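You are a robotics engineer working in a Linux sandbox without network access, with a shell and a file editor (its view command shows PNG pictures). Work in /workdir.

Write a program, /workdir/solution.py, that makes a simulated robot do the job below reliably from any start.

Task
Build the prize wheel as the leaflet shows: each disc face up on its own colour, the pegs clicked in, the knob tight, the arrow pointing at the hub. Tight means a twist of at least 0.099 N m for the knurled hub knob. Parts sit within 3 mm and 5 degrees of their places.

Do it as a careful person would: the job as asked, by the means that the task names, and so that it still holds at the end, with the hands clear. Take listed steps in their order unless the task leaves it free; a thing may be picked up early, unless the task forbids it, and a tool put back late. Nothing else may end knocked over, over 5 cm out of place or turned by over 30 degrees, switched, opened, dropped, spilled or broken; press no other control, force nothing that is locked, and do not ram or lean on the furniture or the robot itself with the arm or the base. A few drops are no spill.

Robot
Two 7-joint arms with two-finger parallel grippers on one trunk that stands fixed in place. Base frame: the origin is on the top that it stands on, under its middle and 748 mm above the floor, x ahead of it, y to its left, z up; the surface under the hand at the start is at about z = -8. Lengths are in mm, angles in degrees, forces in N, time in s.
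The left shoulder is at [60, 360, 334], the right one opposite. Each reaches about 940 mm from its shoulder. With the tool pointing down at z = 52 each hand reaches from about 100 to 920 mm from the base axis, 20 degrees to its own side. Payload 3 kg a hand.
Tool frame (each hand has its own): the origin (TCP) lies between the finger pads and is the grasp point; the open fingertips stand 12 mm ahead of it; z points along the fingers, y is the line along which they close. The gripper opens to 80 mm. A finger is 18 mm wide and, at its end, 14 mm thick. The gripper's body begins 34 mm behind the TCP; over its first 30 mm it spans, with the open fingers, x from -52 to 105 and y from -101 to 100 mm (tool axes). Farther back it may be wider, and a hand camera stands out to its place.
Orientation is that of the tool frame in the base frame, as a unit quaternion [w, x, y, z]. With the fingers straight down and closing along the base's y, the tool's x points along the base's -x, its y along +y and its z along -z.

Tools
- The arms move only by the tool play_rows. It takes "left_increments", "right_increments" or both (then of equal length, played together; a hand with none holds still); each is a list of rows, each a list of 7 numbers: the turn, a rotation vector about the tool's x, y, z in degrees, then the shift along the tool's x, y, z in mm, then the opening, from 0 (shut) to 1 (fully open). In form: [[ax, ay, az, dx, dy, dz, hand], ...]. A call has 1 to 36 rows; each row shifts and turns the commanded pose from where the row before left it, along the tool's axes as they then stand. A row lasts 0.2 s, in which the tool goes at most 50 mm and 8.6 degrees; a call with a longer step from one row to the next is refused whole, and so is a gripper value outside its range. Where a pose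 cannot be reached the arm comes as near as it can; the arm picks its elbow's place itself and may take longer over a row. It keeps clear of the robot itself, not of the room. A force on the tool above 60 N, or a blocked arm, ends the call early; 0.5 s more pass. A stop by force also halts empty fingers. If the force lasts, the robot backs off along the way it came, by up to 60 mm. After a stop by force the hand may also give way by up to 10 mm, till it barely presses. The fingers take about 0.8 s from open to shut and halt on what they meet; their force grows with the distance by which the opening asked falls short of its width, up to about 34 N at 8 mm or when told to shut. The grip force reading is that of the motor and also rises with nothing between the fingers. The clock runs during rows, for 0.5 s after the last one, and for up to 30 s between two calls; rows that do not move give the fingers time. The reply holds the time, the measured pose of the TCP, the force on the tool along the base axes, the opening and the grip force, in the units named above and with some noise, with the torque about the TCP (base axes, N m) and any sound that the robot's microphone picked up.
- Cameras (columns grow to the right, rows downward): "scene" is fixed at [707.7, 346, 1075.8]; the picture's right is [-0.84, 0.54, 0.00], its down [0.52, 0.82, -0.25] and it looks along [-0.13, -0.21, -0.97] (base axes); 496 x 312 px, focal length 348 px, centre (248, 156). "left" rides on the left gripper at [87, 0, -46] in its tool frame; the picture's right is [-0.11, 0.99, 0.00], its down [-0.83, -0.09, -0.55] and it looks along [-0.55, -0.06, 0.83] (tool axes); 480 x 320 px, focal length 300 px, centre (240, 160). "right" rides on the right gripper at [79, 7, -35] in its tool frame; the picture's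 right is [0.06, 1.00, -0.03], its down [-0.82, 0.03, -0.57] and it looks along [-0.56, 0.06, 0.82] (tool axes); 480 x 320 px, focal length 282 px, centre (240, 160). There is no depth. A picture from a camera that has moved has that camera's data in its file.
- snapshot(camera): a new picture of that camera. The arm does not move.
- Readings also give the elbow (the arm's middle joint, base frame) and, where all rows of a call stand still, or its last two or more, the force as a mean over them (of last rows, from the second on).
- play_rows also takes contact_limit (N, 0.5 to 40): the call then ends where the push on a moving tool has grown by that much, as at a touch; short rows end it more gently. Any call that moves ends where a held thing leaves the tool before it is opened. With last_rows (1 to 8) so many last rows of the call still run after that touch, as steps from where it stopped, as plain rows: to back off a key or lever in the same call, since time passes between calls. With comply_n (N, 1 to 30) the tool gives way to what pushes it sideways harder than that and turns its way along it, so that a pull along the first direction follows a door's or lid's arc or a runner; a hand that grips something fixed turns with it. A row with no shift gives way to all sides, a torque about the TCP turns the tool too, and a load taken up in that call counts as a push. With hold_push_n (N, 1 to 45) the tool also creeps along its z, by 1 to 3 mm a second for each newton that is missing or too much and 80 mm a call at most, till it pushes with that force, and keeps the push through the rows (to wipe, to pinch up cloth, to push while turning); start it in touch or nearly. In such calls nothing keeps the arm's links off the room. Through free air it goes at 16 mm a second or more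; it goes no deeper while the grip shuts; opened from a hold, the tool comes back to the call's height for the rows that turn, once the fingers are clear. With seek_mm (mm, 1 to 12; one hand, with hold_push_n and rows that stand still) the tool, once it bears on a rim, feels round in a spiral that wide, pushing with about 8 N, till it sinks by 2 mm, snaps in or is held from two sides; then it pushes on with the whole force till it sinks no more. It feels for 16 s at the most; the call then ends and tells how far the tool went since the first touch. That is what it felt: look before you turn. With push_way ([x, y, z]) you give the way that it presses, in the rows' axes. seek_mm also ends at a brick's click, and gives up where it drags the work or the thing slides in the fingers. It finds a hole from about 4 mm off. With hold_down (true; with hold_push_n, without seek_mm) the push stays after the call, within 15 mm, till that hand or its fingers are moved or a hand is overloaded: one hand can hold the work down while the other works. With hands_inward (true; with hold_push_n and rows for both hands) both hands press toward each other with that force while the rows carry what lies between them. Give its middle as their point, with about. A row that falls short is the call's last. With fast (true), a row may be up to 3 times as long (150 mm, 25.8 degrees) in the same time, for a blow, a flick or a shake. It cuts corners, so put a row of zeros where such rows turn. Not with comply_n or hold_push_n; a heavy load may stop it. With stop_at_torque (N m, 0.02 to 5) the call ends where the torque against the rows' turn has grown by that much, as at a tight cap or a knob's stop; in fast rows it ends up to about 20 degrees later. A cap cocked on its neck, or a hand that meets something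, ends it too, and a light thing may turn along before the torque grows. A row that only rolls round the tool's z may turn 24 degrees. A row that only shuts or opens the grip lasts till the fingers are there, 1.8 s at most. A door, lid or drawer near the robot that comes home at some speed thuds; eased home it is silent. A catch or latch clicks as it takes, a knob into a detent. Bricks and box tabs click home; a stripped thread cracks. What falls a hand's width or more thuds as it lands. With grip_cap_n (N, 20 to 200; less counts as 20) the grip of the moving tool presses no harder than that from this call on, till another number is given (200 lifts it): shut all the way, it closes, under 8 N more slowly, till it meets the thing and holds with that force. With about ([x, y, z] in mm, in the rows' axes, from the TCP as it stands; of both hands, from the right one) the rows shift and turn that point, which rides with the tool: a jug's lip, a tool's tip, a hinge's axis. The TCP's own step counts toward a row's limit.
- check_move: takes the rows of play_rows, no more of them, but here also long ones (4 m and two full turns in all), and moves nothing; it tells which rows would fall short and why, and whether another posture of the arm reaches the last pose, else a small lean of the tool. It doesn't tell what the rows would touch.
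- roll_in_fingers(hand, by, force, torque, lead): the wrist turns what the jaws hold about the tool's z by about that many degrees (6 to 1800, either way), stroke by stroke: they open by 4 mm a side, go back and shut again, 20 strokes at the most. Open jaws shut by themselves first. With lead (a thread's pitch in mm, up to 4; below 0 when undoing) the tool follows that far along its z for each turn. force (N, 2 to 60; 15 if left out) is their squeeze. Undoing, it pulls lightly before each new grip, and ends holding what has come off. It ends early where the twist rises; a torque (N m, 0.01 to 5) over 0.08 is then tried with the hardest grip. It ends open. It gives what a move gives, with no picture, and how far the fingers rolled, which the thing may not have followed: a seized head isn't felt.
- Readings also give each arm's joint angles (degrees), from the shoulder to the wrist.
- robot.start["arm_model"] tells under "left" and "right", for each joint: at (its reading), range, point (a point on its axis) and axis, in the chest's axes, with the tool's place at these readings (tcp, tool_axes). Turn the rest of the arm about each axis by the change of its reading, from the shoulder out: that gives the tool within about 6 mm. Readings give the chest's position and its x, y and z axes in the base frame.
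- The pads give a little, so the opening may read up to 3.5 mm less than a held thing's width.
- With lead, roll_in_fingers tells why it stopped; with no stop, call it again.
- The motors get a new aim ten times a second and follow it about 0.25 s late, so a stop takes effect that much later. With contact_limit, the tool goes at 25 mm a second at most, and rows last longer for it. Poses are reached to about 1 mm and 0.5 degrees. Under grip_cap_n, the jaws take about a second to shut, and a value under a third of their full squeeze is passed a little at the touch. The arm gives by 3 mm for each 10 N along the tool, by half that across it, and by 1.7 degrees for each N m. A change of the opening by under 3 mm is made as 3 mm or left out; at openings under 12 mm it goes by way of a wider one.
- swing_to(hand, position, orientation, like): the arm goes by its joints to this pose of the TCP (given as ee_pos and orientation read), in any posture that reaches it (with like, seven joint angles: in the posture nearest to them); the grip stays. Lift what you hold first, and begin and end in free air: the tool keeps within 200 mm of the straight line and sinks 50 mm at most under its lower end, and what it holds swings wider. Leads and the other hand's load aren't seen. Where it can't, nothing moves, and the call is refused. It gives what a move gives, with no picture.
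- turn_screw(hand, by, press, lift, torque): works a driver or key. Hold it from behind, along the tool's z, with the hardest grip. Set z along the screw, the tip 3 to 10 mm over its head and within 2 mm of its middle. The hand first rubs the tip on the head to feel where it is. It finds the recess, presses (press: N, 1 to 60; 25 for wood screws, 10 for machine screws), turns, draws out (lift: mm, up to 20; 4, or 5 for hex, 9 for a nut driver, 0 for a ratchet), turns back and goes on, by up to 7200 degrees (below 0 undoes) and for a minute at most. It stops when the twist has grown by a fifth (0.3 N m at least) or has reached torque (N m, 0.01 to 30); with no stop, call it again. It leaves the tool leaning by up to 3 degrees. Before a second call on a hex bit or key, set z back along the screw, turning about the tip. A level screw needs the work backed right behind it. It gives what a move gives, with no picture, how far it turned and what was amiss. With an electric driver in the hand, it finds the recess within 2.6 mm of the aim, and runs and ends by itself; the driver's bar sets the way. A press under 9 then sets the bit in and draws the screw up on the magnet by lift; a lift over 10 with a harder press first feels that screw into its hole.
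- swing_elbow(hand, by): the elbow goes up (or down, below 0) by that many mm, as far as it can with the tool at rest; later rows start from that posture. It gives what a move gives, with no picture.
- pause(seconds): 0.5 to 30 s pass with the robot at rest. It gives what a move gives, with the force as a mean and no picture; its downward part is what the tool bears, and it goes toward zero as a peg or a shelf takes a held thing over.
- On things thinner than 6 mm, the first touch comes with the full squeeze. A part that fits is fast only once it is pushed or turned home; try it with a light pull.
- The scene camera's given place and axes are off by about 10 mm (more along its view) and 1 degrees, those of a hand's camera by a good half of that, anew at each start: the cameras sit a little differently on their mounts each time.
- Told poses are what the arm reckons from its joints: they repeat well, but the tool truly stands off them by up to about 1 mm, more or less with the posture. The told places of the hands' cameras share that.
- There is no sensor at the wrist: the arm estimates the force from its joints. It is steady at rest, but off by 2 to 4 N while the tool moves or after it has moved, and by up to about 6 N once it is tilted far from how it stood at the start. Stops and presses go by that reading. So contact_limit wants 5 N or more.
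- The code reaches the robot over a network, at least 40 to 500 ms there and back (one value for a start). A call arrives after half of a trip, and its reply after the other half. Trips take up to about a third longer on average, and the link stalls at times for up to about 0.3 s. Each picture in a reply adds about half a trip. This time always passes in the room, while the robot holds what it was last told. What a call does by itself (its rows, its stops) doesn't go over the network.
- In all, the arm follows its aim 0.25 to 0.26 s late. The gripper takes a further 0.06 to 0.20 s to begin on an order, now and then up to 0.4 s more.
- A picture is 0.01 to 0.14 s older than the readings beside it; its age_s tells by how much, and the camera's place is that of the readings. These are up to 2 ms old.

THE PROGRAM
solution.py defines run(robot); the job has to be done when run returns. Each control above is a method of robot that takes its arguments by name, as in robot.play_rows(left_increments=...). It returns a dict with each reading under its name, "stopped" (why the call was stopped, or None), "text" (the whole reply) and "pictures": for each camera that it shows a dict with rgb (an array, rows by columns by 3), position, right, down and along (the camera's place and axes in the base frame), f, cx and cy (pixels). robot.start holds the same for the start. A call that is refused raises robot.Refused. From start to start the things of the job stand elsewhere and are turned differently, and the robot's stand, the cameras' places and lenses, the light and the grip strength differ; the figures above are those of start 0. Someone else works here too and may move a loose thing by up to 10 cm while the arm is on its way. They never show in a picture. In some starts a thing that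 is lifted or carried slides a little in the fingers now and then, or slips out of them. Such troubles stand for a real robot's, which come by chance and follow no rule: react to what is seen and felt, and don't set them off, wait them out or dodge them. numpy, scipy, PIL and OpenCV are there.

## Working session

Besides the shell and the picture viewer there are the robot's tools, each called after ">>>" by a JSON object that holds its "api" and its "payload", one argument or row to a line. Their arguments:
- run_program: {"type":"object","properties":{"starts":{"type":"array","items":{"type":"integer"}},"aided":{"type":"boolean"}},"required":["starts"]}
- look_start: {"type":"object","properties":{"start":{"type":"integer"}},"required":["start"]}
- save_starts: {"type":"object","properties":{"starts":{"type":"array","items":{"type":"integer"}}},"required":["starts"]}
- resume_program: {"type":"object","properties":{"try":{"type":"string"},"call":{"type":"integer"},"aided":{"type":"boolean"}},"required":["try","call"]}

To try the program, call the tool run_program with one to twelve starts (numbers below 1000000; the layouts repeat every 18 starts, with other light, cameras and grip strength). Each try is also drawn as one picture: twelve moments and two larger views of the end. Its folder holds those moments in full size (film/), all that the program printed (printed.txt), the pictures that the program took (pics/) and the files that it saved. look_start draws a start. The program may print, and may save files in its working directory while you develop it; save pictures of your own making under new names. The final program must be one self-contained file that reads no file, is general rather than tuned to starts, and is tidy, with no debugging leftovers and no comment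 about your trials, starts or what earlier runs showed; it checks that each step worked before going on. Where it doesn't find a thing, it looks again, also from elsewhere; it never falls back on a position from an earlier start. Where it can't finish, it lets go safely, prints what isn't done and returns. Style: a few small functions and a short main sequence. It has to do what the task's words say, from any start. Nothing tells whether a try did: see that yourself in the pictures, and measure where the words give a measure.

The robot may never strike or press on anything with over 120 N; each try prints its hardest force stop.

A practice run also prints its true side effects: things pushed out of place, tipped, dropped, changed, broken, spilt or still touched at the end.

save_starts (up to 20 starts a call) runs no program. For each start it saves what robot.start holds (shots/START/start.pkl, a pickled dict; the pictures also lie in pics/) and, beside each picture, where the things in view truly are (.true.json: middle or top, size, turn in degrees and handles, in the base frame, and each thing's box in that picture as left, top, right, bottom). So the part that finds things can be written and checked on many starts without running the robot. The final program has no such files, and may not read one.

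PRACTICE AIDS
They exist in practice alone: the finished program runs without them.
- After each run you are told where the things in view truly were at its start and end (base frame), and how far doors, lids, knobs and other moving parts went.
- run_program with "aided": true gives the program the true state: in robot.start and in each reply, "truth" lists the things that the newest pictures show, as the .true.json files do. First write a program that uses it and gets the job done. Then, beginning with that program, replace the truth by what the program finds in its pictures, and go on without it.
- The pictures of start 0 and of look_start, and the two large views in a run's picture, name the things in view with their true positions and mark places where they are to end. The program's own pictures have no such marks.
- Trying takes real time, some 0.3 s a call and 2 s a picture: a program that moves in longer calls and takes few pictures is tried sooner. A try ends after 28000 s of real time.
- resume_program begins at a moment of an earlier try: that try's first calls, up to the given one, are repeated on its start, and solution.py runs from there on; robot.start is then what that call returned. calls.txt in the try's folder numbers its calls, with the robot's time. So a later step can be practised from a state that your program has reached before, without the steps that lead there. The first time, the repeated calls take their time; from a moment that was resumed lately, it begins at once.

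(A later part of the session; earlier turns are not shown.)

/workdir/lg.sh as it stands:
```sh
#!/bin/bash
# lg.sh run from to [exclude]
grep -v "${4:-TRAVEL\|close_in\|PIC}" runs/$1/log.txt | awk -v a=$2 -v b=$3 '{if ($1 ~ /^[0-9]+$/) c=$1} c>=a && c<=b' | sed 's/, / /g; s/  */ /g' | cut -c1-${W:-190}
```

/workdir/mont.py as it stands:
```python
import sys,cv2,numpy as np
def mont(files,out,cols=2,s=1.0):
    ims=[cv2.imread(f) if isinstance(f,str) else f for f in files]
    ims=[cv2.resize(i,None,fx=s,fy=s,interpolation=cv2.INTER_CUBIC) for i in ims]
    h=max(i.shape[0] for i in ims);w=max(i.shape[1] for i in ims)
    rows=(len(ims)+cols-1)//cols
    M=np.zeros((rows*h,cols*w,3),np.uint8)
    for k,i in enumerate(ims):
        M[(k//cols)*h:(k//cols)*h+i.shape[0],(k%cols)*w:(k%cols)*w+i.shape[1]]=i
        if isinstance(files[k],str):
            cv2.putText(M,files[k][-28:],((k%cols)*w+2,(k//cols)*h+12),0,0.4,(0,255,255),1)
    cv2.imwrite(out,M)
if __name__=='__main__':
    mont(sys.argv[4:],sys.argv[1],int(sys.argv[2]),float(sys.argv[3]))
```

>>> {"api": "run_program", "payload": {
  "starts": [9,10,16,7,13,17,2,12],
  "aided": true
}}

```text
start 9: the program ran to its end; ended at 1471 s after 708 calls; force stops 0; side effects: none; picture: runs/024_start9/film.png
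truly, at the start (base frame, mm): prize wheel stand middle [525.0, 63.0, 28.0], turned 71.0 degrees; nylon bearing middle [593.0, -189.0, 10.0], turned -74.0 degrees; six-colour prize wheel middle [450.0, -188.0, 21.0], turned -19.0 degrees; red prize disc middle [492.0, 341.0, 11.0], turned -90.0 degrees; yellow prize disc middle [510.0, 451.0, 11.0], turned -11.0 degrees; green prize disc middle [443.0, 246.0, 11.0], turned -21.0 degrees; orange prize disc middle [388.0, 420.0, 11.0], turned 161.0 degrees; blue prize disc middle [427.0, 335.0, 11.0], turned -135.0 degrees; purple prize disc middle [508.0, 247.0, 11.0], turned 9.0 degrees; pointer post middle [541.0, -348.0, 39.0], turned -54.0 degrees; arrow pointer middle [260.0, 348.0, -2.0], turned 42.0 degrees; rim peg middle [605.0, 214.0, -2.0], turned -39.0 degrees; rim peg middle [631.0, 312.0, 10.0], turned 81.0 degrees; rim peg middle [574.0, 395.0, 20.0], turned 169.0 degrees; rim peg middle [703.0, 246.0, -2.0], turned 115.0 degrees; rim peg middle [714.0, 302.0, -2.0], turned -85.0 degrees
truly, at the end (base frame, mm): prize wheel stand middle [525.0, 63.0, 28.0], turned 71.0 degrees; six-colour prize wheel middle [525.0, 63.0, 39.0], turned 69.0 degrees; red prize disc middle [547.0, 119.0, 37.0], turned 33.0 degrees; yellow prize disc middle [487.0, 110.0, 37.0], turned -63.0 degrees; green prize disc middle [466.0, 54.0, 37.0], turned -12.0 degrees; orange prize disc middle [504.0, 7.0, 37.0], turned 80.0 degrees; blue prize disc middle [563.0, 16.0, 37.0], turned -157.0 degrees; purple prize disc middle [585.0, 72.0, 37.0], turned 48.0 degrees; pointer post middle [468.0, 181.0, 46.0], turned 26.0 degrees; arrow pointer middle [472.0, 173.0, 73.0], turned 116.0 degrees; rim peg middle [443.0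, 95.0, 47.0], turned 55.0 degrees; rim peg middle [608.0, 31.0, 47.0], turned 86.0 degrees; rim peg middle [456.0, 7.0, 47.0], turned -126.0 degrees; rim peg middle [594.0, 118.0, 47.0], turned 128.0 degrees; rim peg middle [512.0, 150.0, 47.0], turned 173.0 degrees; rim peg middle [539.0, -25.0, 47.0], turned -156.0 degrees
Mishap: the knob slipped out of the fingers
Mishap: the peg slipped out of the fingers
end 1470.5 calls 708 pics 163

start 10: the program ran to its end; ended at 1481 s after 775 calls; force stops 0; side effects: none; picture: runs/024_start10/film.png
truly, at the start (base frame, mm): prize wheel stand middle [425.0, 25.0, 28.0], turned 90.0 degrees; six-colour prize wheel middle [423.0, -260.0, 21.0], turned 166.0 degrees; red prize disc middle [273.0, 377.0, -1.0], turned 154.0 degrees; yellow prize disc middle [444.0, 268.0, 11.0], turned -22.0 degrees; green prize disc middle [447.0, 345.0, 11.0], turned -170.0 degrees; orange prize disc middle [361.0, 254.0, 11.0], turned -13.0 degrees; blue prize disc middle [470.0, 482.0, 8.0], turned -104.0 degrees; purple prize disc middle [385.0, 404.0, 11.0], turned 11.0 degrees; pointer post middle [578.0, -333.0, 38.0], turned 18.0 degrees; arrow pointer middle [515.0, 411.0, 9.0], turned -143.0 degrees; rim peg middle [511.0, 261.0, 9.0], turned -141.0 degrees; rim peg middle [537.0, 313.0, 20.0], turned -72.0 degrees; rim peg middle [566.0, 381.0, 20.0], turned 92.0 degrees; rim peg middle [599.0, 298.0, 9.0], turned 93.0 degrees; rim peg middle [585.0, 336.0, 9.0], turned 164.0 degrees; rim peg middle [597.0, 410.0, 9.0], turned -175.0 degrees
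truly, at the end (base frame, mm): prize wheel stand middle [420.0, 26.0, 28.0], turned 90.0 degrees; six-colour prize wheel middle [420.0, 26.0, 38.0], turned -152.0 degrees; red prize disc middle [367.0, -2.0, 36.0], turned 77.0 degrees; yellow prize disc middle [418.0, -34.0, 36.0], turned -85.0 degrees; green prize disc middle [471.0, -6.0, 36.0], turned 156.0 degrees; orange prize disc middle [474.0, 54.0, 36.0], turned 15.0 degrees; blue prize disc middle [423.0, 86.0, 36.0], turned 144.0 degrees; purple prize disc middle [369.0, 58.0, 36.0], turned 159.0 degrees; pointer post middle [327.0, 119.0, 45.0], turned -45.0 degrees; arrow pointer middle [334.0, 113.0, 72.0], turned 135.0 degrees; rim peg middle [332.0, 30.0, 47.0], turned -107.0 degrees; rim peg middle [379.0, 105.0, 46.0], turned -168.0 degrees; rim peg middle [468.0, 101.0, 46.0], turned 133.0 degrees; knurled hub knob middle [420.0, 26.0, 64.0], turned 147.0 degrees; yellow station plug middle [411.0, 535.0, -2.0], turned 88.0 degrees; purple station plug middle [419.0, 602.0, -2.0], turned 115.0 degrees
Mishap: the disc does not sink into its ring
Mishap: no disc is to be seen
end 1480.9 calls 775 pics 195

start 16: the program ran to its end; ended at 330 s after 156 calls; force stops 0; side effects: none; picture: runs/024_start16/film.png
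truly, at the start (base frame, mm): prize wheel stand middle [486.0, 58.0, 33.0], turned 100.0 degrees; nylon bearing middle [651.0, -159.0, 13.0], turned 12.0 degrees; six-colour prize wheel middle [500.0, -235.0, 25.0], turned -36.0 degrees; red prize disc middle [426.0, 430.0, 15.0], turned 29.0 degrees; yellow prize disc middle [476.0, 328.0, 15.0], turned 49.0 degrees; green prize disc middle [390.0, 247.0, 15.0], turned -94.0 degrees; orange prize disc middle [273.0, 434.0, 2.0], turned -78.0 degrees; blue prize disc middle [349.0, 397.0, 15.0], turned 94.0 degrees; purple prize disc middle [462.0, 247.0, 15.0], turned 82.0 degrees; pointer post middle [672.0, -312.0, 45.0], turned 144.0 degrees; arrow pointer middle [501.0, 570.0, 1.0], turned 3.0 degrees; rim peg middle [526.0, 240.0, 13.0], turned 124.0 degrees; rim peg middle [612.0, 306.0, 13.0], turned -132.0 degrees; rim peg middle [559.0, 419.0, 13.0], turned 89.0 degrees; rim peg middle [628.0, 238.0, 0.0], turned -94.0 degrees; rim peg middle [650.0, 347.0, 13.0], turned 86.0 degrees
truly, at the end (base frame, mm): prize wheel stand middle [414.0, 42.0, 33.0], turned 97.0 degrees; nylon bearing middle [485.0, 58.0, 20.0], turned -98.0 degrees; six-colour prize wheel middle [500.0, -235.0, 25.0], turned -36.0 degrees; red prize disc middle [426.0, 430.0, 15.0], turned 29.0 degrees; yellow prize disc middle [476.0, 328.0, 15.0], turned 49.0 degrees; green prize disc middle [390.0, 247.0, 15.0], turned -94.0 degrees; orange prize disc middle [273.0, 434.0, 2.0], turned -78.0 degrees; blue prize disc middle [349.0, 397.0, 15.0], turned 94.0 degrees; purple prize disc middle [462.0, 247.0, 15.0], turned 82.0 degrees; pointer post middle [672.0, -312.0, 45.0], turned 144.0 degrees; arrow pointer middle [501.0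, 570.0, 1.0], turned 3.0 degrees; rim peg middle [526.0, 240.0, 13.0], turned 124.0 degrees; rim peg middle [612.0, 306.0, 13.0], turned -132.0 degrees; rim peg middle [559.0, 419.0, 13.0], turned 89.0 degrees; rim peg middle [628.0, 238.0, 0.0], turned -94.0 degrees; rim peg middle [650.0, 347.0, 13.0], turned 86.0 degrees
Mishap: a place is out of reach
Mishap: a place is out of reach
Mishap: a place is out of reach
Mishap: a place is out of reach
Mishap: a place is out of reach
Mishap: a place is out of reach
Not done: bearing, wheel, knob, disc, peg, disc, post, arrow
end 330.0 calls 156 pics 66

start 7: the program ran to its end; ended at 1531 s after 723 calls; force stops 0; side effects: none; picture: runs/024_start7/film.png
truly, at the start (base frame, mm): prize wheel stand middle [475.0, 27.0, 36.0], turned 83.0 degrees; nylon bearing middle [654.0, -231.0, 17.0], turned 113.0 degrees; six-colour prize wheel middle [463.0, -303.0, 29.0], turned -30.0 degrees; red prize disc middle [365.0, 312.0, 7.0], turned 111.0 degrees; yellow prize disc middle [582.0, 384.0, 18.0], turned -125.0 degrees; green prize disc middle [469.0, 194.0, 18.0], turned 130.0 degrees; orange prize disc middle [415.0, 434.0, 13.0], turned 149.0 degrees; blue prize disc middle [519.0, 248.0, 18.0], turned -90.0 degrees; purple prize disc middle [513.0, 308.0, 18.0], turned -102.0 degrees; pointer post middle [618.0, -388.0, 47.0], turned -118.0 degrees; arrow pointer middle [728.0, 372.0, 17.0], turned 129.0 degrees; rim peg middle [614.0, 171.0, 5.0], turned -102.0 degrees; rim peg middle [572.0, 226.0, 17.0], turned 153.0 degrees; rim peg middle [657.0, 279.0, 17.0], turned 129.0 degrees; rim peg middle [658.0, 165.0, 10.0], turned -36.0 degrees; rim peg middle [721.0, 257.0, 17.0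], turned -161.0 degrees
truly, at the end (base frame, mm): prize wheel stand middle [475.0, 22.0, 36.0], turned 72.0 degrees; six-colour prize wheel middle [475.0, 22.0, 47.0], turned 14.0 degrees; red prize disc middle [535.0, 37.0, 45.0], turned 95.0 degrees; yellow prize disc middle [491.0, 82.0, 45.0], turned -80.0 degrees; green prize disc middle [431.0, 67.0, 45.0], turned 114.0 degrees; orange prize disc middle [414.0, 7.0, 45.0], turned 47.0 degrees; blue prize disc middle [458.0, -38.0, 45.0], turned 148.0 degrees; purple prize disc middle [518.0, -23.0, 45.0], turned -118.0 degrees; pointer post middle [412.0, 143.0, 54.0], turned -153.0 degrees; arrow pointer middle [416.0, 134.0, 82.0], turned 116.0 degrees; rim peg middle [540.0, 86.0, 55.0], turned 60.0 degrees; rim peg middle [386.0, 47.0, 56.0], turned 59.0 degrees; rim peg middle [452.0, 111.0, 55.0], turned 148.0 degrees; knurled hub knob middle [475.0, 22.0, 74.0], turned -30.0 degrees; yellow station plug middle [501.0, 512.0, 5.0], turned 87.0 degrees; purple station plug middle [444.0, 568.0, 5.0], turned 135.0 degrees
end 1531.3 calls 723 pics 169

start 13: the program ran to its end; ended at 1396 s after 686 calls; force stops 0; side effects: none; picture: runs/024_start13/film.png
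truly, at the start (base frame, mm): prize wheel stand middle [486.0, 77.0, 28.0], turned 76.0 degrees; nylon bearing middle [672.0, -53.0, -3.0], turned 29.0 degrees; six-colour prize wheel middle [462.0, -256.0, 20.0], turned -28.0 degrees; red prize disc middle [393.0, 282.0, 10.0], turned -140.0 degrees; yellow prize disc middle [478.0, 466.0, 10.0], turned 22.0 degrees; green prize disc middle [406.0, 370.0, 10.0], turned 70.0 degrees; orange prize disc middle [388.0, 447.0, 10.0], turned 62.0 degrees; blue prize disc middle [511.0, 287.0, 10.0], turned -126.0 degrees; purple prize disc middle [480.0, 396.0, 10.0], turned -76.0 degrees; pointer post middle [624.0, -326.0, 39.0], turned -90.0 degrees; arrow pointer middle [636.0, 535.0, -3.0], turned -25.0 degrees; rim peg middle [548.0, 213.0, -3.0], turned 120.0 degrees; rim peg middle [591.0, 344.0, 19.0], turned 151.0 degrees; rim peg middle [575.0, 394.0, 19.0], turned 149.0 degrees; rim peg middle [665.0, 161.0, -3.0], turned -38.0 degrees; rim peg middle [631.0, 339.0, 9.0], turned 45.0 degrees
truly, at the end (base frame, mm): prize wheel stand middle [485.0, 77.0, 28.0], turned 76.0 degrees; six-colour prize wheel middle [485.0, 77.0, 39.0], turned 60.0 degrees; red prize disc middle [517.0, 131.0, 36.0], turned -80.0 degrees; yellow prize disc middle [455.0, 131.0, 36.0], turned 7.0 degrees; green prize disc middle [423.0, 77.0, 36.0], turned -124.0 degrees; orange prize disc middle [454.0, 23.0, 36.0], turned -59.0 degrees; blue prize disc middle [516.0, 23.0, 36.0], turned 174.0 degrees; purple prize disc middle [547.0, 77.0, 36.0], turned -77.0 degrees; pointer post middle [416.0, 193.0, 46.0], turned -59.0 degrees; arrow pointer middle [421.0, 186.0, 74.0], turned 121.0 degrees; rim peg middle [564.0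, 122.0, 47.0], turned 136.0 degrees; rim peg middle [485.0, -15.0, 47.0], turned 62.0 degrees; rim peg middle [406.0, 32.0, 47.0], turned 180.0 degrees; rim peg middle [486.0, 168.0, 47.0], turned -180.0 degrees; rim peg middle [564.0, 31.0, 47.0], turned -165.0 degrees; rim peg middle [406.0, 123.0, 47.0], turned -106.0 degrees
Mishap: the peg is no longer where it was
end 1396.1 calls 686 pics 154

start 17: the program ran to its end; ended at 1282 s after 666 calls; force stops 0; side effects: none; picture: runs/024_start17/film.png
truly, at the start (base frame, mm): prize wheel stand middle [492.0, 57.0, 37.0], turned -93.0 degrees; nylon bearing middle [663.0, -116.0, 18.0], turned -73.0 degrees; six-colour prize wheel middle [467.0, -217.0, 29.0], turned -14.0 degrees; red prize disc middle [426.0, 341.0, 19.0], turned -29.0 degrees; yellow prize disc middle [506.0, 396.0, 19.0], turned 6.0 degrees; green prize disc middle [384.0, 280.0, 7.0], turned 105.0 degrees; orange prize disc middle [420.0, 475.0, 7.0], turned -32.0 degrees; blue prize disc middle [482.0, 249.0, 19.0], turned 158.0 degrees; purple prize disc middle [550.0, 353.0, 19.0], turned 6.0 degrees; pointer post middle [613.0, -275.0, 48.0], turned -140.0 degrees; arrow pointer middle [650.0, 435.0, 18.0], turned 38.0 degrees; rim peg middle [667.0, 255.0, 18.0], turned 44.0 degrees; rim peg middle [633.0, 291.0, 18.0], turned 117.0 degrees; rim peg middle [621.0, 369.0, 28.0], turned 40.0 degrees; rim peg middle [677.0, 156.0, 6.0], turned 104.0 degrees; rim peg middle [704.0, 292.0, 18.0], turned 154.0 degrees
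truly, at the end (base frame, mm): prize wheel stand middle [492.0, 57.0, 37.0], turned -94.0 degrees; six-colour prize wheel middle [492.0, 56.0, 48.0], turned 52.0 degrees; red prize disc middle [531.0, 106.0, 46.0], turned -22.0 degrees; yellow prize disc middle [468.0, 114.0, 46.0], turned -32.0 degrees; green prize disc middle [430.0, 64.0, 46.0], turned -112.0 degrees; orange prize disc middle [454.0, 7.0, 46.0], turned 35.0 degrees; blue prize disc middle [515.0, -2.0, 46.0], turned -165.0 degrees; purple prize disc middle [554.0, 48.0, 46.0], turned -1.0 degrees; pointer post middle [582.0, -46.0, 55.0], turned 42.0 degrees; arrow pointer middle [576.0, -39.0, 83.0], turned -48.0 degrees; rim peg middle [577.0, 91.0, 56.0], turned 98.0 degrees; rim peg middle [480.0, -35.0, 56.0], turned 123.0 degrees; rim peg middle [504.0, 148.0, 56.0], turned 170.0 degrees; rim peg middle [565.0, 0.0, 56.0], turned 38.0 degrees; knurled hub knob middle [492.0, 57.0, 75.0], turned -99.0 degrees; red station plug middle [478.0, 519.0, 5.0], turned 87.0 degrees
end 1281.9 calls 666 pics 149

start 2: the program ran to its end; ended at 1447 s after 647 calls; force stops 0; side effects: none; picture: runs/024_start2/film.png
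truly, at the start (base frame, mm): prize wheel stand middle [533.0, 2.0, 31.0], turned 97.0 degrees; nylon bearing middle [657.0, -224.0, 12.0], turned -118.0 degrees; six-colour prize wheel middle [514.0, -281.0, 23.0], turned 115.0 degrees; red prize disc middle [351.0, 353.0, 1.0], turned 68.0 degrees; yellow prize disc middle [520.0, 223.0, 13.0], turned 90.0 degrees; green prize disc middle [413.0, 192.0, 13.0], turned -165.0 degrees; orange prize disc middle [355.0, 428.0, 1.0], turned -140.0 degrees; blue prize disc middle [491.0, 304.0, 13.0], turned 126.0 degrees; purple prize disc middle [541.0, 416.0, 13.0], turned 144.0 degrees; pointer post middle [654.0, -391.0, 42.0], turned 1.0 degrees; arrow pointer middle [664.0, 392.0, 12.0], turned -28.0 degrees; rim peg middle [581.0, 220.0, 12.0], turned 170.0 degrees; rim peg middle [639.0, 284.0, 12.0], turned 125.0 degrees; rim peg middle [624.0, 310.0, 24.0], turned 90.0 degrees; rim peg middle [685.0, 229.0, 12.0], turned 47.0 degrees; rim peg middle [681.0, 272.0, 22.0], turned -175.0 degrees
truly, at the end (base frame, mm): prize wheel stand middle [530.0, 4.0, 31.0], turned 97.0 degrees; six-colour prize wheel middle [530.0, 4.0, 42.0], turned 159.0 degrees; red prize disc middle [472.0, 27.0, 40.0], turned -119.0 degrees; yellow prize disc middle [481.0, -36.0, 40.0], turned 52.0 degrees; green prize disc middle [540.0, -58.0, 40.0], turned 144.0 degrees; orange prize disc middle [588.0, -20.0, 40.0], turned -131.0 degrees; blue prize disc middle [580.0, 43.0, 40.0], turned 133.0 degrees; purple prize disc middle [521.0, 65.0, 40.0], turned 167.0 degrees; pointer post middle [423.0, 88.0, 49.0], turned 52.0 degrees; arrow pointer middle [430.0, 82.0, 78.0], turned 142.0 degrees; rim peg middle [439.0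, -10.0, 51.0], turned 115.0 degrees; rim peg middle [473.0, 76.0, 51.0], turned 138.0 degrees; knurled hub knob middle [530.0, 4.0, 69.0], turned 172.0 degrees; purple station plug middle [474.0, 549.0, -1.0], turned 89.0 degrees; yellow station plug middle [453.0, 515.0, 0.0], turned 135.0 degrees; green station plug middle [483.0, -447.0, -1.0], turned -90.0 degrees
Mishap: the disc is no longer where it was
end 1447.0 calls 647 pics 154

start 12: the program ran to its end; ended at 1949 s after 810 calls; force stops 1, the hardest at 74 N; side effects: none; picture: runs/024_start12/film.png
truly, at the start (base frame, mm): prize wheel stand middle [472.0, 20.0, 31.0], turned 74.0 degrees; nylon bearing middle [561.0, -207.0, 13.0], turned 102.0 degrees; six-colour prize wheel middle [426.0, -292.0, 24.0], turned 36.0 degrees; red prize disc middle [352.0, 271.0, 15.0], turned -168.0 degrees; yellow prize disc middle [446.0, 416.0, 15.0], turned 51.0 degrees; green prize disc middle [365.0, 346.0, 15.0], turned -30.0 degrees; orange prize disc middle [370.0, 408.0, 15.0], turned -126.0 degrees; blue prize disc middle [473.0, 323.0, 15.0], turned 81.0 degrees; purple prize disc middle [441.0, 257.0, 15.0], turned 7.0 degrees; pointer post middle [601.0, -328.0, 42.0], turned 28.0 degrees; arrow pointer middle [548.0, 432.0, 13.0], turned 131.0 degrees; rim peg middle [577.0, 172.0, 2.0], turned -25.0 degrees; rim peg middle [512.0, 268.0, 13.0], turned 56.0 degrees; rim peg middle [569.0, 370.0, 13.0], turned 129.0 degrees; rim peg middle [653.0, 152.0, 2.0], turned 145.0 degrees; rim peg middle [618.0, 277.0, 13.0], turned -128.0 degrees
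truly, at the end (base frame, mm): prize wheel stand middle [472.0, 21.0, 31.0], turned 74.0 degrees; six-colour prize wheel middle [472.0, 21.0, 42.0], turned 105.0 degrees; red prize disc middle [456.0, 78.0, 40.0], turned -167.0 degrees; yellow prize disc middle [414.0, 35.0, 40.0], turned 51.0 degrees; green prize disc middle [430.0, -23.0, 40.0], turned -150.0 degrees; orange prize disc middle [488.0, -38.0, 40.0], turned -171.0 degrees; blue prize disc middle [530.0, 6.0, 40.0], turned 82.0 degrees; purple prize disc middle [515.0, 64.0, 40.0], turned 23.0 degrees; pointer post middle [409.0, 135.0, 49.0], turned 29.0 degrees; arrow pointer middle [413.0, 127.0, 76.0], turned 119.0 degrees; rim peg middle [387.0, -3.0, 50.0], turned 119.0 degrees; rim peg middle [558.0, 44.0, 50.0], turned 104.0 degrees; rim peg middle [495.0, 106.0, 50.0], turned 62.0 degrees; rim peg middle [409.0, 83.0, 50.0], turned 44.0 degrees; knurled hub knob middle [472.0, 21.0, 68.0], turned -106.0 degrees; red station plug middle [436.0, 493.0, 2.0], turned -92.0 degrees
Mishap: the peg slipped out of the fingers
Mishap: stopped in row 15 (right hand): the arm was blocked (forearm on something outside); the commanded pose is now the measured one
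end 1948.7 calls 810 pics 193
```

```bash
cd /workdir; W=200 ./lg.sh 024_start16 0 160 "TRAVEL\|close_in\|fly" | head -90
```

```text
 0 0.0 ===== bearing_is_on
 2 2.7 PIC 1 right bearing_is_on.measure_wheel.look
 4 10.9 PIC 2 right bearing_is_on.measure_wheel.circle_wheel.look
 6 13.6 PIC 3 right bearing_is_on.measure_wheel.circle_wheel.look
 8 16.3 PIC 4 right bearing_is_on.measure_wheel.circle_wheel.look
 10 19.8 PIC 5 right bearing_is_on.measure_wheel.circle_wheel.look
 12 25.6 PIC 6 right bearing_is_on.measure_wheel.scan.look
 14 28.1 PIC 7 right bearing_is_on.measure_wheel.scan.look
 16 30.6 PIC 8 right bearing_is_on.measure_wheel.scan.look
 16 30.6 SCAN 
 0.52 hue 21 bearing [ 650.9 -158.5 6.9] tilt 0 ERR [-0.1 0.5 0.1] true tilt 0 nylon 
 0.50 hue 28 knob [682.5 -15.9 -5.8] tilt 0
 0.26 hue 24 post [ 671.7 -312.1 6.9] tilt 0 ERR [-0.3 -0.1 0.4] true tilt 0 pointe
 0.15 hue 27 post [ 532.3 -345.6 -5.8] tilt 0 ERR [-139.7 -33.6 -12.3] true tilt 0 pointe
 0.13 hue 26 post [ 596.1 -226.4 -5.8] tilt 0 ERR [-75.9 85.6 -12.3] true tilt 0 pointe
 16 30.6 MEASURE_WHEEL size 1.040 table -5.8 [ 2.9 1.9 -3.7] wheel [ 500.5 -234.7 15.2] tilt 0 ERR [0.5 0.3 0.6] true tilt 0 six-co
 18 46.5 PIC 9 right bearing_is_on.view_fixture.find_stand.look
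 20 50.1 PIC 10 right bearing_is_on.view_fixture.look_round.look
 22 53.2 PIC 11 right bearing_is_on.view_fixture.look_round.look
 22 53.2 VIEW_FIXTURE spindle [485.8 57.9 12.9] tilt 0 ERR [-0.2 -0.1 0.2] true tilt 0 prize [([249.0 249.0 78.0] [-6.0 72.0])]
 24 56.2 PIC 12 right mount_bearing.take.find.look_round.look
 26 59.3 PIC 13 right mount_bearing.take.find.look_round.look
 26 59.3 INSPECT guess [ 650.9 -158.5 6.9] 0.52 -> bearing [ 650.9 -158.5 6.9] tilt 0 ERR [-0.1 0.5 0.1] true tilt 0 nylon c 0.50
 26 59.3 BEST_GRIP [ 650.9 -158.5 22.5] x [ 1. 0. -0.] open 70 crowd 0.4 z [-0. -0. -1.]
 28 63.9 PIC 14 right mount_bearing.take.pick
 32 69.4 r grasp.feel_to 5 [651.3 -158.0 22.9] F [0.1 0.1 0.8] w 70.0 q [ 21 107 -27 34 -144] 
 33 71.2 r grip.open 1 [651.3 -158.0 23.0] F [0.1 0.3 1.0] w 53.8 q [ 21 107 -27 34 -144] 
 34 72.6 r grasp.move 3 [651.0 -158.2 46.8] F [-0.5 -0.4 -0.6] w 53.8 q [ 23 108 -26 36 -144] 
 34 72.6 PICK held [-0.1 0. 16.1] [-179.9 0.2 0. ]
 36 76.1 PIC 15 right mount_bearing.hover
 36 76.1 HOVER goal [485.8 57.8 88.3] x [-0.4 -0.9 0. ] crowd 0.1 held [-0.1 0. 16.1] bearing [485.3 57.2 97.1] tilt 0 ERR [-0.8 0.2 0.3] true tilt 0 nylon 
 40 84.5 r lower.feel_to 20 [485.6 57.9 40.8] F [0.3 1.2 -0.3] w 53.8 q [ 8 115 -9 30 -18] 
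 40 84.5 LOWER -7.5 off [-0.2 0.1]
 41 85.6 r let_go.open 1 [485.7 58.0 41.0] F [0.2 1.2 0.0] w 62.7 q [ 8 115 -9 30 -18] 
 42 86.7 r let_go.move 2 [485.1 57.4 76.2] F [-1.3 0.7 -0.1] w 62.7 q [ 9 117 -8 33 -19] 
 42 86.7 ===== bearing_is_on
 44 90.0 PIC 16 right bearing_is_on.view_fixture.look_round.look
 46 93.1 PIC 17 right bearing_is_on.view_fixture.look_round.look
 48 96.1 PIC 18 right bearing_is_on.view_fixture.find_stand.look
 50 99.8 PIC 19 right bearing_is_on.view_fixture.look_round.look
 52 102.9 PIC 20 right bearing_is_on.view_fixture.look_round.look
 52 102.9 VIEW_FIXTURE spindle [413.6 42.1 12.9] tilt 0 ERR [-0.4 0.1 0.2] true tilt 0 prize [([249.0 249.0 78.0] [-6.0 72.0])]
 54 106.4 PIC 21 right mount_bearing.take.find.scan.look
 56 108.8 PIC 22 right mount_bearing.take.find.scan.look
 58 111.5 PIC 23 right mount_bearing.take.find.scan.look
 58 111.5 SCAN 
 60 115.8 PIC 24 right mount_bearing.take.find.scan.look
 62 118.3 PIC 25 right mount_bearing.take.find.scan.look
 64 120.7 PIC 26 right mount_bearing.take.find.scan.look
 64 120.7 SCAN 
 67 127.3 PIC 27 right mount_bearing.take.find.scan.look
 69 129.9 PIC 28 right mount_bearing.take.find.scan.look
 71 135.8 PIC 29 right mount_bearing.take.find.scan.look
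 71 135.8 SCAN 
 73 142.0 PIC 30 right mount_bearing.take.find.scan.look
 75 145.0 PIC 31 right mount_bearing.take.find.scan.look
 75 145.0 PRINT Mishap: a place is out of reach
 76 151.6 r recover.move 2 [605.6 240.1 203.1] F [0.6 0.7 -0.9] w 62.7 q [ 1 56 33 64 89] 
 76 151.6 ===== bearing_is_on
 78 154.3 PIC 32 right bearing_is_on.view_fixture.look_round.look
 80 157.4 PIC 33 right bearing_is_on.view_fixture.look_round.look
 80 157.4 VIEW_FIXTURE spindle [413.5 42. 12.9] tilt 0 ERR [-0.5 0. 0.2] true tilt 0 prize [([249.0 249.0 78.0] [-6.0 72.0])]
 82 161.4 PIC 34 right mount_bearing.take.find.scan.look
 84 164.0 PIC 35 right mount_bearing.take.find.scan.look
 86 166.6 PIC 36 right mount_bearing.take.find.scan.look
 86 166.6 SCAN 
 88 170.1 PIC 37 right mount_bearing.take.find.scan.look
 90 173.1 PIC 38 right mount_bearing.take.find.scan.look
 90 173.1 PRINT Mishap: a place is out of reach
 91 179.7 r recover.move 2 [579.7 243.1 202.0] F [-0.5 0.2 -0.3] w 62.7 q [ -8 77 43 46 100] 
 91 179.7 ===== bearing_is_on
 93 182.4 PIC 39 right bearing_is_on.view_fixture.look_round.look
 95 185.6 PIC 40 right bearing_is_on.view_fixture.look_round.look
 95 185.6 VIEW_FIXTURE spindle [413.3 41.6 12.9] tilt 0 ERR [-0.7 -0.4 0.2] true tilt 0 prize [([249.0 249.0 78.0] [-6.0 72.0])]
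 97 189.5 PIC 41 right mount_bearing.take.find.scan.look
 99 191.9 PIC 42 right mount_bearing.take.find.scan.look
 101 194.4 PIC 43 right mount_bearing.take.find.scan.look
 101 194.4 SCAN 
 103 197.8 PIC 44 right mount_bearing.take.find.scan.look
 105 201.2 PIC 45 right mount_bearing.take.find.scan.look
 105 201.2 PRINT Mishap: a place is out of reach
 106 207.8 r recover.move 2 [604.7 253.2 207.4] F [-0.8 0.1 0.3] w 62.7 q [-11 44 40 72 93] 
 106 207.8 ===== bearing_is_on
 108 213.3 PIC 46 right bearing_is_on.view_fixture.look_round.look
 110 217.9 PIC 47 right bearing_is_on.view_fixture.look_round.look
 110 217.9 VIEW_FIXTURE spindle [413.5 41.9 12.9] tilt 0 ERR [-0.5 -0.1 0.2] true tilt 0 prize [([249.0 249.0 78.0] [-6.0 72.0])]
 112 223.2 PIC 48 right mount_bearing.take.find.scan.look
 114 229.7 PIC 49 right mount_bearing.take.find.scan.look
 115 231.3 r unwind.move 1 [532.4 266.0 193.8] F [-0.6 1.2 -0.7] w 62.7 q [ 37 90 -48 23 -158] 
 116 232.8 r travel.unwind 0 [531.7 266.8 194.3] F [-1.2 -0.2 -0.6] w 62.7 q [ 18 93 -20 17 -175] 
```

View /workdir/runs/024_start16/film.png

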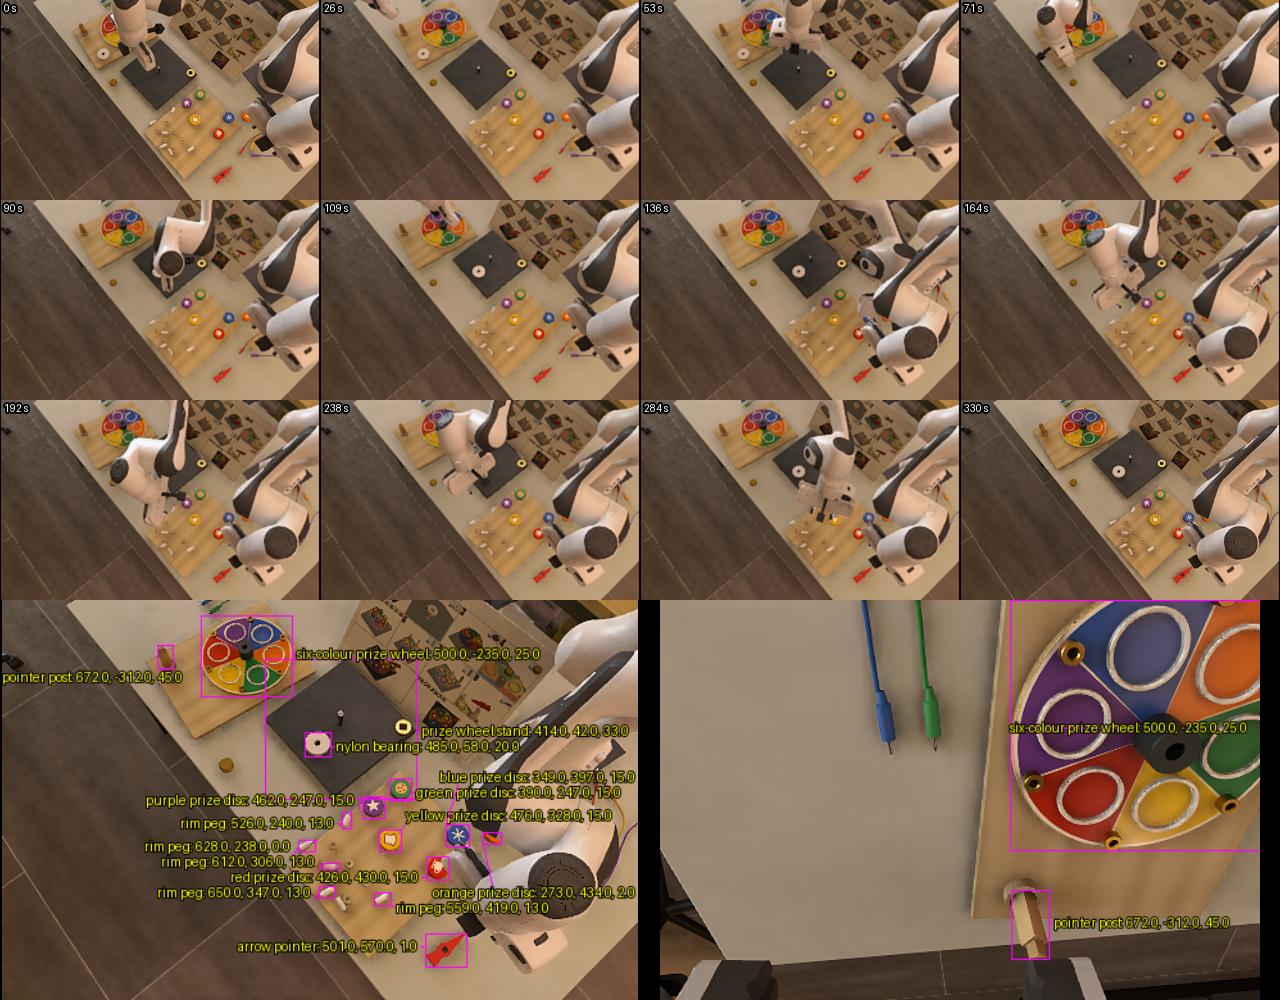

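```bash
cd /workdir && cat t35.py; cat on.py | head -40; for r in 12 10 7; do echo == $r; grep -n "PRINT\|stopped" runs/024_start$r/log.txt | grep -v TOUCH | cut -c1-220 | head -20; done
```

```text
from on import *
for run in '017_start18','019_start18','019_start24','019_start27','021_start19','023_start19':
    seen={}
    for f in shots(run):
        m=meta(f)
        if 'view_wheel' not in m['tag'] and 'mortise' not in m['tag'] and 'arrow_p' not in m['tag'] and m['tag']!='place_peg' and 'hover' not in m['tag']: continue
        w=[t for t in m['truth'] if 'six' in t['name']]
        for t in m['truth']:
            if w and 'rim peg' in t['name']:
                d=np.subtract(t['centre'],w[0]['centre'])
                if 85<np.hypot(*d[:2])<102 and 5<d[2]<10: seen.setdefault(round((bearing_of(d)-w[0]['yaw'])/30)%12,[]).append(f"{int(f[-7:-4])}:{t['tilt']}"+(f"(r{np.hypot(*d[:2]):.0f} z{d[2]:.0f} a{(bearing_of(d)-w[0]['yaw'])%60:.0f})" if t['tilt']>2 else ''))
    print(run,{k:' '.join(v) for k,v in seen.items() if any('(' in x for x in v)})
print({k:[(t['name'],t['tilt']) for t in T if t.get('tilt',0)>115] for k,T in starts().items() if any(t.get('tilt',0)>115 for t in T)})
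# harness for views saved by dev.py
import glob,pickle,time,sys,os
os.environ['OMP_NUM_THREADS']='1'; os.environ['OPENBLAS_NUM_THREADS']='1'
for f in sorted(glob.glob('src/*.py')): exec(compile(open(f).read(),f,'exec'))
from mont import mont
np.set_printoptions(suppress=True,precision=2,linewidth=200)
PARTS={p.name:p for p in list(globals().values()) if isinstance(p,Part)}
def unpack(t): return t and Thing(PARTS[t[0]],np.array(t[1]),t[2],tuple(unpack(x) for x in t[3]),t[4],t[5])
START=pickle.load(open(sorted(glob.glob('shots/*/start.pkl'))[0],'rb'))
class Rb: start=START
def meta(f): return pickle.load(open(f,'rb'))
def shots(pattern,tag=''): return [f for f in sorted(glob.glob(f'runs/{pattern}/v*.pkl')) if tag in meta(f)['tag']]
def nxt(f,k=1): return f[:-7]+'%03d.pkl'%(int(f[-7:-4])+k)
def bench_of(s):
    b=Bench(Rb)
    for k,v in s['plain'].items(): setattr(b,k,np.array(v) if isinstance(v,list) else v)
    b.fixed={k:unpack(v) for k,v in s['fixed'].items()}; b.loose=[unpack(t) for t in s['loose']]
    b.filled={PARTS[k]:v for k,v in s['filled'].items()}; b.busy=getattr(b,s['busy'])
    for h,x in zip(b.hands,s['hands']): h.opening,h.held,h.lens.error,h.mount,h.pose,h.angles,h.width=x[0],unpack(x[1]),np.array(x[2]),np.array(x[3]),np.array(x[4]),np.array(x[5]),x[6]
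    return b
def load(f):
    m=meta(f); b=bench_of(m['state']); h=getattr(b,m['side']); p=dict(m['picture'],rgb=cv2.imread(f[:-3]+'png')[...,::-1])
    class R:
        def snapshot(camera): return dict(pictures={camera:p})
    h.robot=R; v,own=h.snap(); v.own,v.bench,v.hand,v.truth,v.tag,v.name=own,b,h,m['truth'],m['tag'],f.split('/')[1].replace('_start','/')+':'+f[-7:-4]
    own.name=v.name; return v
def true(v,name,near=None):
    T=[t for t in v.truth if name in t['name']]
    return T if near is None else min(T,key=lambda t:np.linalg.norm(near-t['centre']),default=None)
def draw(things,v,size=320,whole=False,label='',margin=1.4):
    uv=np.vstack([v.outline(t)[1] for t in things]+[np.zeros((0,2))]); W=H=size
    if whole or not len(uv): sc=size/320; c=v.intrinsics[:2,2]; W=size*3//2
    else: c=(uv.min(0)+uv.max(0))/2; sc=size/(np.ptp(uv,axis=0).max()*margin)
    o=np.array([W,H])/2
    im=cv2.convertScaleAbs(cv2.warpAffine((v.rgb*(.8+.2*v.free[...,None]))[...,::-1].copy(),np.c_[np.eye(2)*sc,o-sc*c],(W,H),flags=cv2.INTER_CUBIC),alpha=1.15)
    for p in np.clip((uv-c)*sc+o,-99,9999): cv2.circle(im,(int(p[0]*16),int(p[1]*16)),12,(255,255,0),-1,cv2.LINE_AA,4)
    for i,l in enumerate((v.name+' '+label).split('\n')):
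        cv2.putText(im,l,(2,12+13*i),0,.42,(0,0,0),3,cv2.LINE_AA); cv2.putText(im,l,(2,12+13*i),0,.42,(0,255,255),1,cv2.LINE_AA)
    return im
TABLE=[-8.0,-6.3,-6.2,-3.9,-6.0,-9.2,-2.5,-.7,-5,-7.4,-7.8,-8.1,-3.8,-8.6,-.1,-2.3,-5.8,-.1]
== 12
146:  91  359.8    r screw_knob 0 [472.8, 20.3, 74.7] F [-0.2, -0.8, -1.0] w 45.1 q [ 17 124 -15  30 -48] {'stopped': 'the twist at the wrist rose to the torque asked for', 'fingers ': '215.0', 'strokes': '4'}
802: 517 1233.7    r hand_over.move 3 [494.9, 259.5, 130.9] F [2.8, 0.9, 2.4] w 20.2 q [19 95 63 16 -8] {'stopped': 'the force on the tool passed its limit at 74 N (the readings are from '}
809: 522 1248.5 PRINT Mishap: the peg slipped out of the fingers
926: 595 1421.0    r travel.fly 16 [271.7, -17.8, 97.7] F [0.9, 1.5, 0.9] w 25.0 q [  47  155  -19   20 -108] {'stopped': 'the arm was blocked (forearm on something outside); the commanded pose'}
927: 595 1421.0 PRINT Mishap: stopped in row 15 (right hand): the arm was blocked (forearm on something outside); the commanded pose is now the measured one
1216: 770 1866.2    r seat.seek 7 [408.6, 134.2, 63.3] F [2.2, 0.2, 1.5] w 14.9 q [  0 114   1  32  25] {'stopped': 'it sank and bears again, or is held from two sides; the commanded pose', 'the righ': '[-0.1, 0.0, -8.5]
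1281: 810 1948.7 PRINT end 1948.7 calls 810 pics 193
== 10
148:  91  323.5    r screw_knob 0 [419.7, 25.5, 70.8] F [-1.8, 1.3, 1.1] w 44.9 q [  1 131   0  26   6] {'stopped': 'the twist at the wrist rose to the torque asked for', 'fingers ': '801.0', 'strokes': '7'}
444: 272  650.2 PRINT Mishap: the disc does not sink into its ring
609: 369  806.4 PRINT Mishap: no disc is to be seen
1222: 775 1480.9 PRINT end 1480.9 calls 775 pics 195
== 7
154:  94  343.1    r screw_knob 0 [474.7, 22.1, 79.4] F [0.8, 1.0, -0.9] w 46.6 q [  4 124  -5  28   5] {'stopped': 'the twist at the wrist rose to the torque asked for', 'fingers ': '87.0', 'strokes': '3'}
1129: 723 1531.3 PRINT end 1531.3 calls 723 pics 169
```

```bash
cd /workdir && W=170 ./lg.sh 024_start12 484 612 "TRAVEL\|close_in\|PIC\|fly.*[^}] *$\|click" | head -110
```

```text
 488 1165.3 l grasp.feel_to 6 [616.5 277.8 21.4] F [-0.8 -1.4 0.7] w 36.7 q [ 18 121 -25 26 -49] 
 489 1166.7 l grip.open 1 [616.7 277.9 21.7] F [-0.6 -1.8 1.2] w 26.2 q [ 18 121 -25 26 -49] 
 490 1168.3 l grasp.move 3 [616.3 278.3 45.5] F [-0.3 -0.4 -0.9] w 26.2 q [ 20 122 -24 29 -50] 
 492 1175.1 l lay_down.feel_to 11 [620.8 180.2 10.4] F [-0.1 -1.1 1.2] w 26.2 q [ 28 114 -38 32 -92] {'stopped': 'TOUCH'}
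 493 1177.0 l let_go.open 1 [620.9 180.1 10.4] F [0.2 -1.1 0.8] w 35.3 q [ 28 114 -38 32 -92] 
 494 1178.4 l let_go.move 2 [619.9 179.7 40.0] F [-0.9 0.0 0.2] w 35.3 q [ 31 116 -36 34 -93] 
 498 1185.4 INSPECT guess [620.8 180.2 2.4] 1.00 -> peg [620.4 180.7 2.2] tilt 90 ERR [-0.6 0.7 0.2] true tilt 90 rim pe c 0.31
 498 1185.4 BEST_GRIP [613.6 181.2 10. ] x [-1. 0.1 -0. ] open 21 crowd 1.5 z [ 0. -0. -1.]
 504 1197.1 l grasp.feel_to 6 [613.7 180.7 10.0] F [-0.1 -1.5 0.4] w 21.1 q [ 9 117 -14 25 25] 
 505 1198.7 l grip.open 1 [613.8 180.8 9.7] F [-1.0 -1.7 0.8] w 9.8 q [ 9 117 -14 25 25] 
 506 1200.3 l grasp.move 3 [613.3 181.1 33.7] F [0.0 0.5 -0.6] w 9.8 q [ 10 118 -13 27 24] 
 508 1206.3 r unwind.move 1 [478.8 -409.7 239.9] F [2.0 1.0 -0.2] w 25.0 q [-32 149 -12 46 2] 
 509 1208.2 r travel.unwind 0 [479.0 -410.0 240.1] F [2.5 -0.3 0.1] w 25.0 q [ -6 149 -2 45 -5] 
 514 1219.6 r hand_over.feel_to 7 [500.0 280.2 120.9] F [3.2 0.8 0.2] w 25.0 q [18 89 61 17 -6] 
 515 1225.6 r grip.open 1 [500.2 281.1 122.7] F [3.6 2.9 2.2] w 18.0 q [18 89 62 16 -6] 
 516 1232.1 l hand_over.open 1 [500.3 298.5 110.4] F [4.6 -1.7 -2.3] w 12.2 q [ 69 146 11 29 -112] 
 517 1233.7 r hand_over.move 3 [494.9 259.5 130.9] F [2.8 0.9 2.4] w 20.2 q [19 95 63 16 -8] {'stopped': 'the force on the tool passed its limit at 74 N (the readings are
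 518 1235.1 l hand_over.move 2 [494.6 300.5 139.3] F [2.7 0.5 -0.7] w 25.0 q [ 76 147 11 34 -111] 
 519 1236.7 l unwind.move 2 [494.4 301.2 197.0] F [3.2 0.8 0.0] w 25.0 q [ 89 147 13 41 -107] 
 520 1240.8 l travel.unwind 0 [495.1 300.0 197.0] F [2.6 0.1 -1.7] w 25.0 q [ 7 143 54 60 -136] 
 522 1248.5 PRINT Mishap: the peg slipped out of the fingers
 523 1250.0 r recover.move 2 [410.4 85.1 120.2] F [2.9 0.9 0.2] w 0.0 q [ 7 124 -4 35 -80] 
 523 1250.0 ===== pegs_are_in
 527 1257.0 VIEW_WHEEL wheel [472.7 19.9 33.6] tilt 0 ERR [ 0.7 -1.1 1. ] true tilt 0 six-co yaw 103.8 sup 0.56
 527 1257.0 TAKE_STOCK {'knob': [0] 'disc': [4 5 2 0 1 3] 'peg': [2 3 1 4]}
 535 1276.7 SCAN 
 0.28 hue 31 peg [667.2 339.5 2.2] tilt 90 ERR [117.2 19.5 -10.8] true tilt 90 rim pe
 0.21 hue -39 peg [513.7 28.2 39.3] tilt 90 ERR [-44.3 -13.8 -10.7] true tilt 1 rim pe
 0.20 hue 6 peg [520.2 -20.8 39.3] tilt 90 ERR [-12.8 22.2 -10.7] true tilt 0 rim pe
 540 1304.1 INSPECT guess [667.2 339.5 2.2] 0.28 -> peg [666.9 339.1 2.2] tilt 90 ERR [116.9 19.1 -10.8] true tilt 90 rim pe c 0.30
 540 1304.1 BEST_GRIP [670.5 333.4 10. ] x [ 0.5 -0.8 -0. ] open 21 crowd 1.5 z [-0. 0. -1.]
 546 1315.8 l grasp.feel_to 6 [670.7 333.0 10.2] F [-1.9 -2.0 1.0] w 20.9 q [-20 110 27 31 108] 
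 547 1317.4 l grip.open 1 [670.6 333.0 10.1] F [-1.9 -2.0 1.0] w 9.6 q [-20 110 27 31 108] 
 548 1319.0 l grasp.move 3 [670.7 333.1 34.4] F [-1.2 -1.2 -0.4] w 9.6 q [-22 111 26 33 108] 
 554 1336.3 r hand_over.feel_to 8 [500.2 278.5 121.3] F [2.6 0.5 1.7] w 25.0 q [ 2 88 75 24 -11] 
 555 1337.7 r grip.open 1 [500.2 278.1 121.2] F [4.3 0.4 1.2] w 10.1 q [ 2 88 75 24 -12] 
 556 1339.1 l hand_over.open 1 [499.8 300.8 110.3] F [1.5 0.9 0.0] w 24.7 q [ 34 142 55 45 -143] 
 557 1340.7 r hand_over.move 3 [500.1 232.0 166.6] F [3.3 1.1 0.2] w 10.1 q [ 2 99 76 26 -14] 
 558 1342.1 l hand_over.move 2 [499.9 321.4 132.5] F [2.1 0.8 0.6] w 24.7 q [ 33 142 53 50 -142] 
 559 1343.6 l unwind.move 2 [499.8 321.7 196.0] F [1.7 0.8 0.1] w 24.7 q [ 33 142 53 59 -137] 
 560 1345.7 l travel.unwind 0 [499.7 321.6 196.1] F [1.2 0.8 -0.2] w 24.7 q [ 8 142 54 60 -137] 
 563 1352.9 HOVER goal [411.3 83.7 65.8] x [-0.7 0.7 0. ] crowd 0.2 held [-0. 0. 15.8] peg [411.3 84.8 74.5] tilt 0 ERR [25.3 85.8 24.5] true tilt 0 rim pe
 567 1360.4 r lower.feel_to 8 [412.3 84.5 69.5] F [1.4 1.4 2.1] w 10.1 q [-29 122 30 32 78] {'stopped': 'TOUCH'}
 567 1360.4 LOWER 3.7 off [1. 0.8]
 572 1366.4 r ease_off.move 1 [409.8 82.8 62.9] F [1.4 3.5 4.6] w 10.1 q [-28 122 30 31 77] 
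 573 1368.4 r let_go.open 1 [410.4 83.1 61.5] F [2.8 1.2 1.2] w 19.0 q [-28 122 30 31 77] 
 574 1369.8 r let_go.move 2 [410.1 82.4 101.4] F [1.9 1.2 -1.4] w 19.0 q [-32 123 26 35 80] 
 574 1369.8 ===== pegs_are_in
 575 1371.3 r unwind.move 2 [410.0 82.7 196.4] F [1.9 1.1 -2.0] w 19.0 q [-38 123 15 44 88] 
 576 1373.9 r travel.unwind 0 [410.3 82.6 196.6] F [1.1 -0.2 -1.5] w 19.0 q [ 7 123 -2 44 99] 
 580 1380.2 VIEW_WHEEL wheel [473. 20.2 33.6] tilt 0 ERR [ 0. -0.8 1. ] true tilt 0 six-co yaw 105.0 sup 0.58
 580 1380.2 TAKE_STOCK {'knob': [0] 'disc': [4 5 2 0 1 3] 'peg': [2 3 1 4 0]}
 584 1389.1 INSPECT guess [513.7 28.2 39.3] 0.21 -> None 
 589 1401.7 INSPECT guess [584.2 106.3 39.3] 0.18 -> None 
 594 1415.1 INSPECT guess [287.8 -18.4 19.2] 0.17 -> peg [268.6 -20.2 12.9] tilt 0 ERR [-118.4 -18.2 -37.1] true tilt 0 rim pe c 0.22
 594 1415.1 BEST_GRIP [268.6 -20.2 25.1] x [ 1. 0. -0.] open 25 crowd 286.3 z [-0. -0. -1.]
 595 1421.0 r travel.fly 16 [271.7 -17.8 97.7] F [0.9 1.5 0.9] w 25.0 q [ 47 155 -19 20 -108] {'stopped': 'the arm was blocked (forearm on something outside); the command
 595 1421.0 PRINT Mishap: stopped in row 15 (right hand): the arm was blocked (forearm on something outside); the commanded pose is now the measured one
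 596 1422.4 r recover.move 2 [271.2 -18.1 126.9] F [1.6 0.8 -0.8] w 25.0 q [ 55 156 0 24 -122] 
 596 1422.4 ===== pegs_are_in
 597 1424.0 r unwind.move 2 [271.2 -16.9 196.8] F [1.5 0.5 -0.3] w 25.0 q [ 50 154 20 39 -136] 
 598 1426.3 r travel.unwind 0 [271.1 -17.2 196.7] F [2.8 1.4 1.5] w 25.0 q [ 14 154 4 37 -125] 
 602 1433.8 VIEW_WHEEL wheel [473.2 20.2 33.6] tilt 0 ERR [ 0.2 -0.8 1. ] true tilt 0 six-co yaw 104.9 sup 0.54
 602 1433.8 TAKE_STOCK {'knob': [0] 'disc': [4 5 2 0 1 3] 'peg': [2 3 1 4 0]}
 608 1443.7 SCAN 
 0.25 hue 39 peg [534.9 -91. 39.3] tilt 90 ERR [ -0.1 -49. -10.7] true tilt 0 rim pe
 0.22 hue 38 peg [ 557.8 -102.2 19.2] tilt 90 ERR [ 22.8 -60.2 -30.8] true tilt 0 rim pe
 0.21 hue 27 peg [549.9 85.5 39.3] tilt 90 ERR [ -8.1 41.5 -10.7] true tilt 1 rim pe
 0.20 hue 3 peg [486.8 59.7 39.3] tilt 90 ERR [-71.2 15.7 -10.7] true tilt 1 rim pe
 612 1467.8 INSPECT guess [534.9 -91. 39.3] 0.25 -> None 
```

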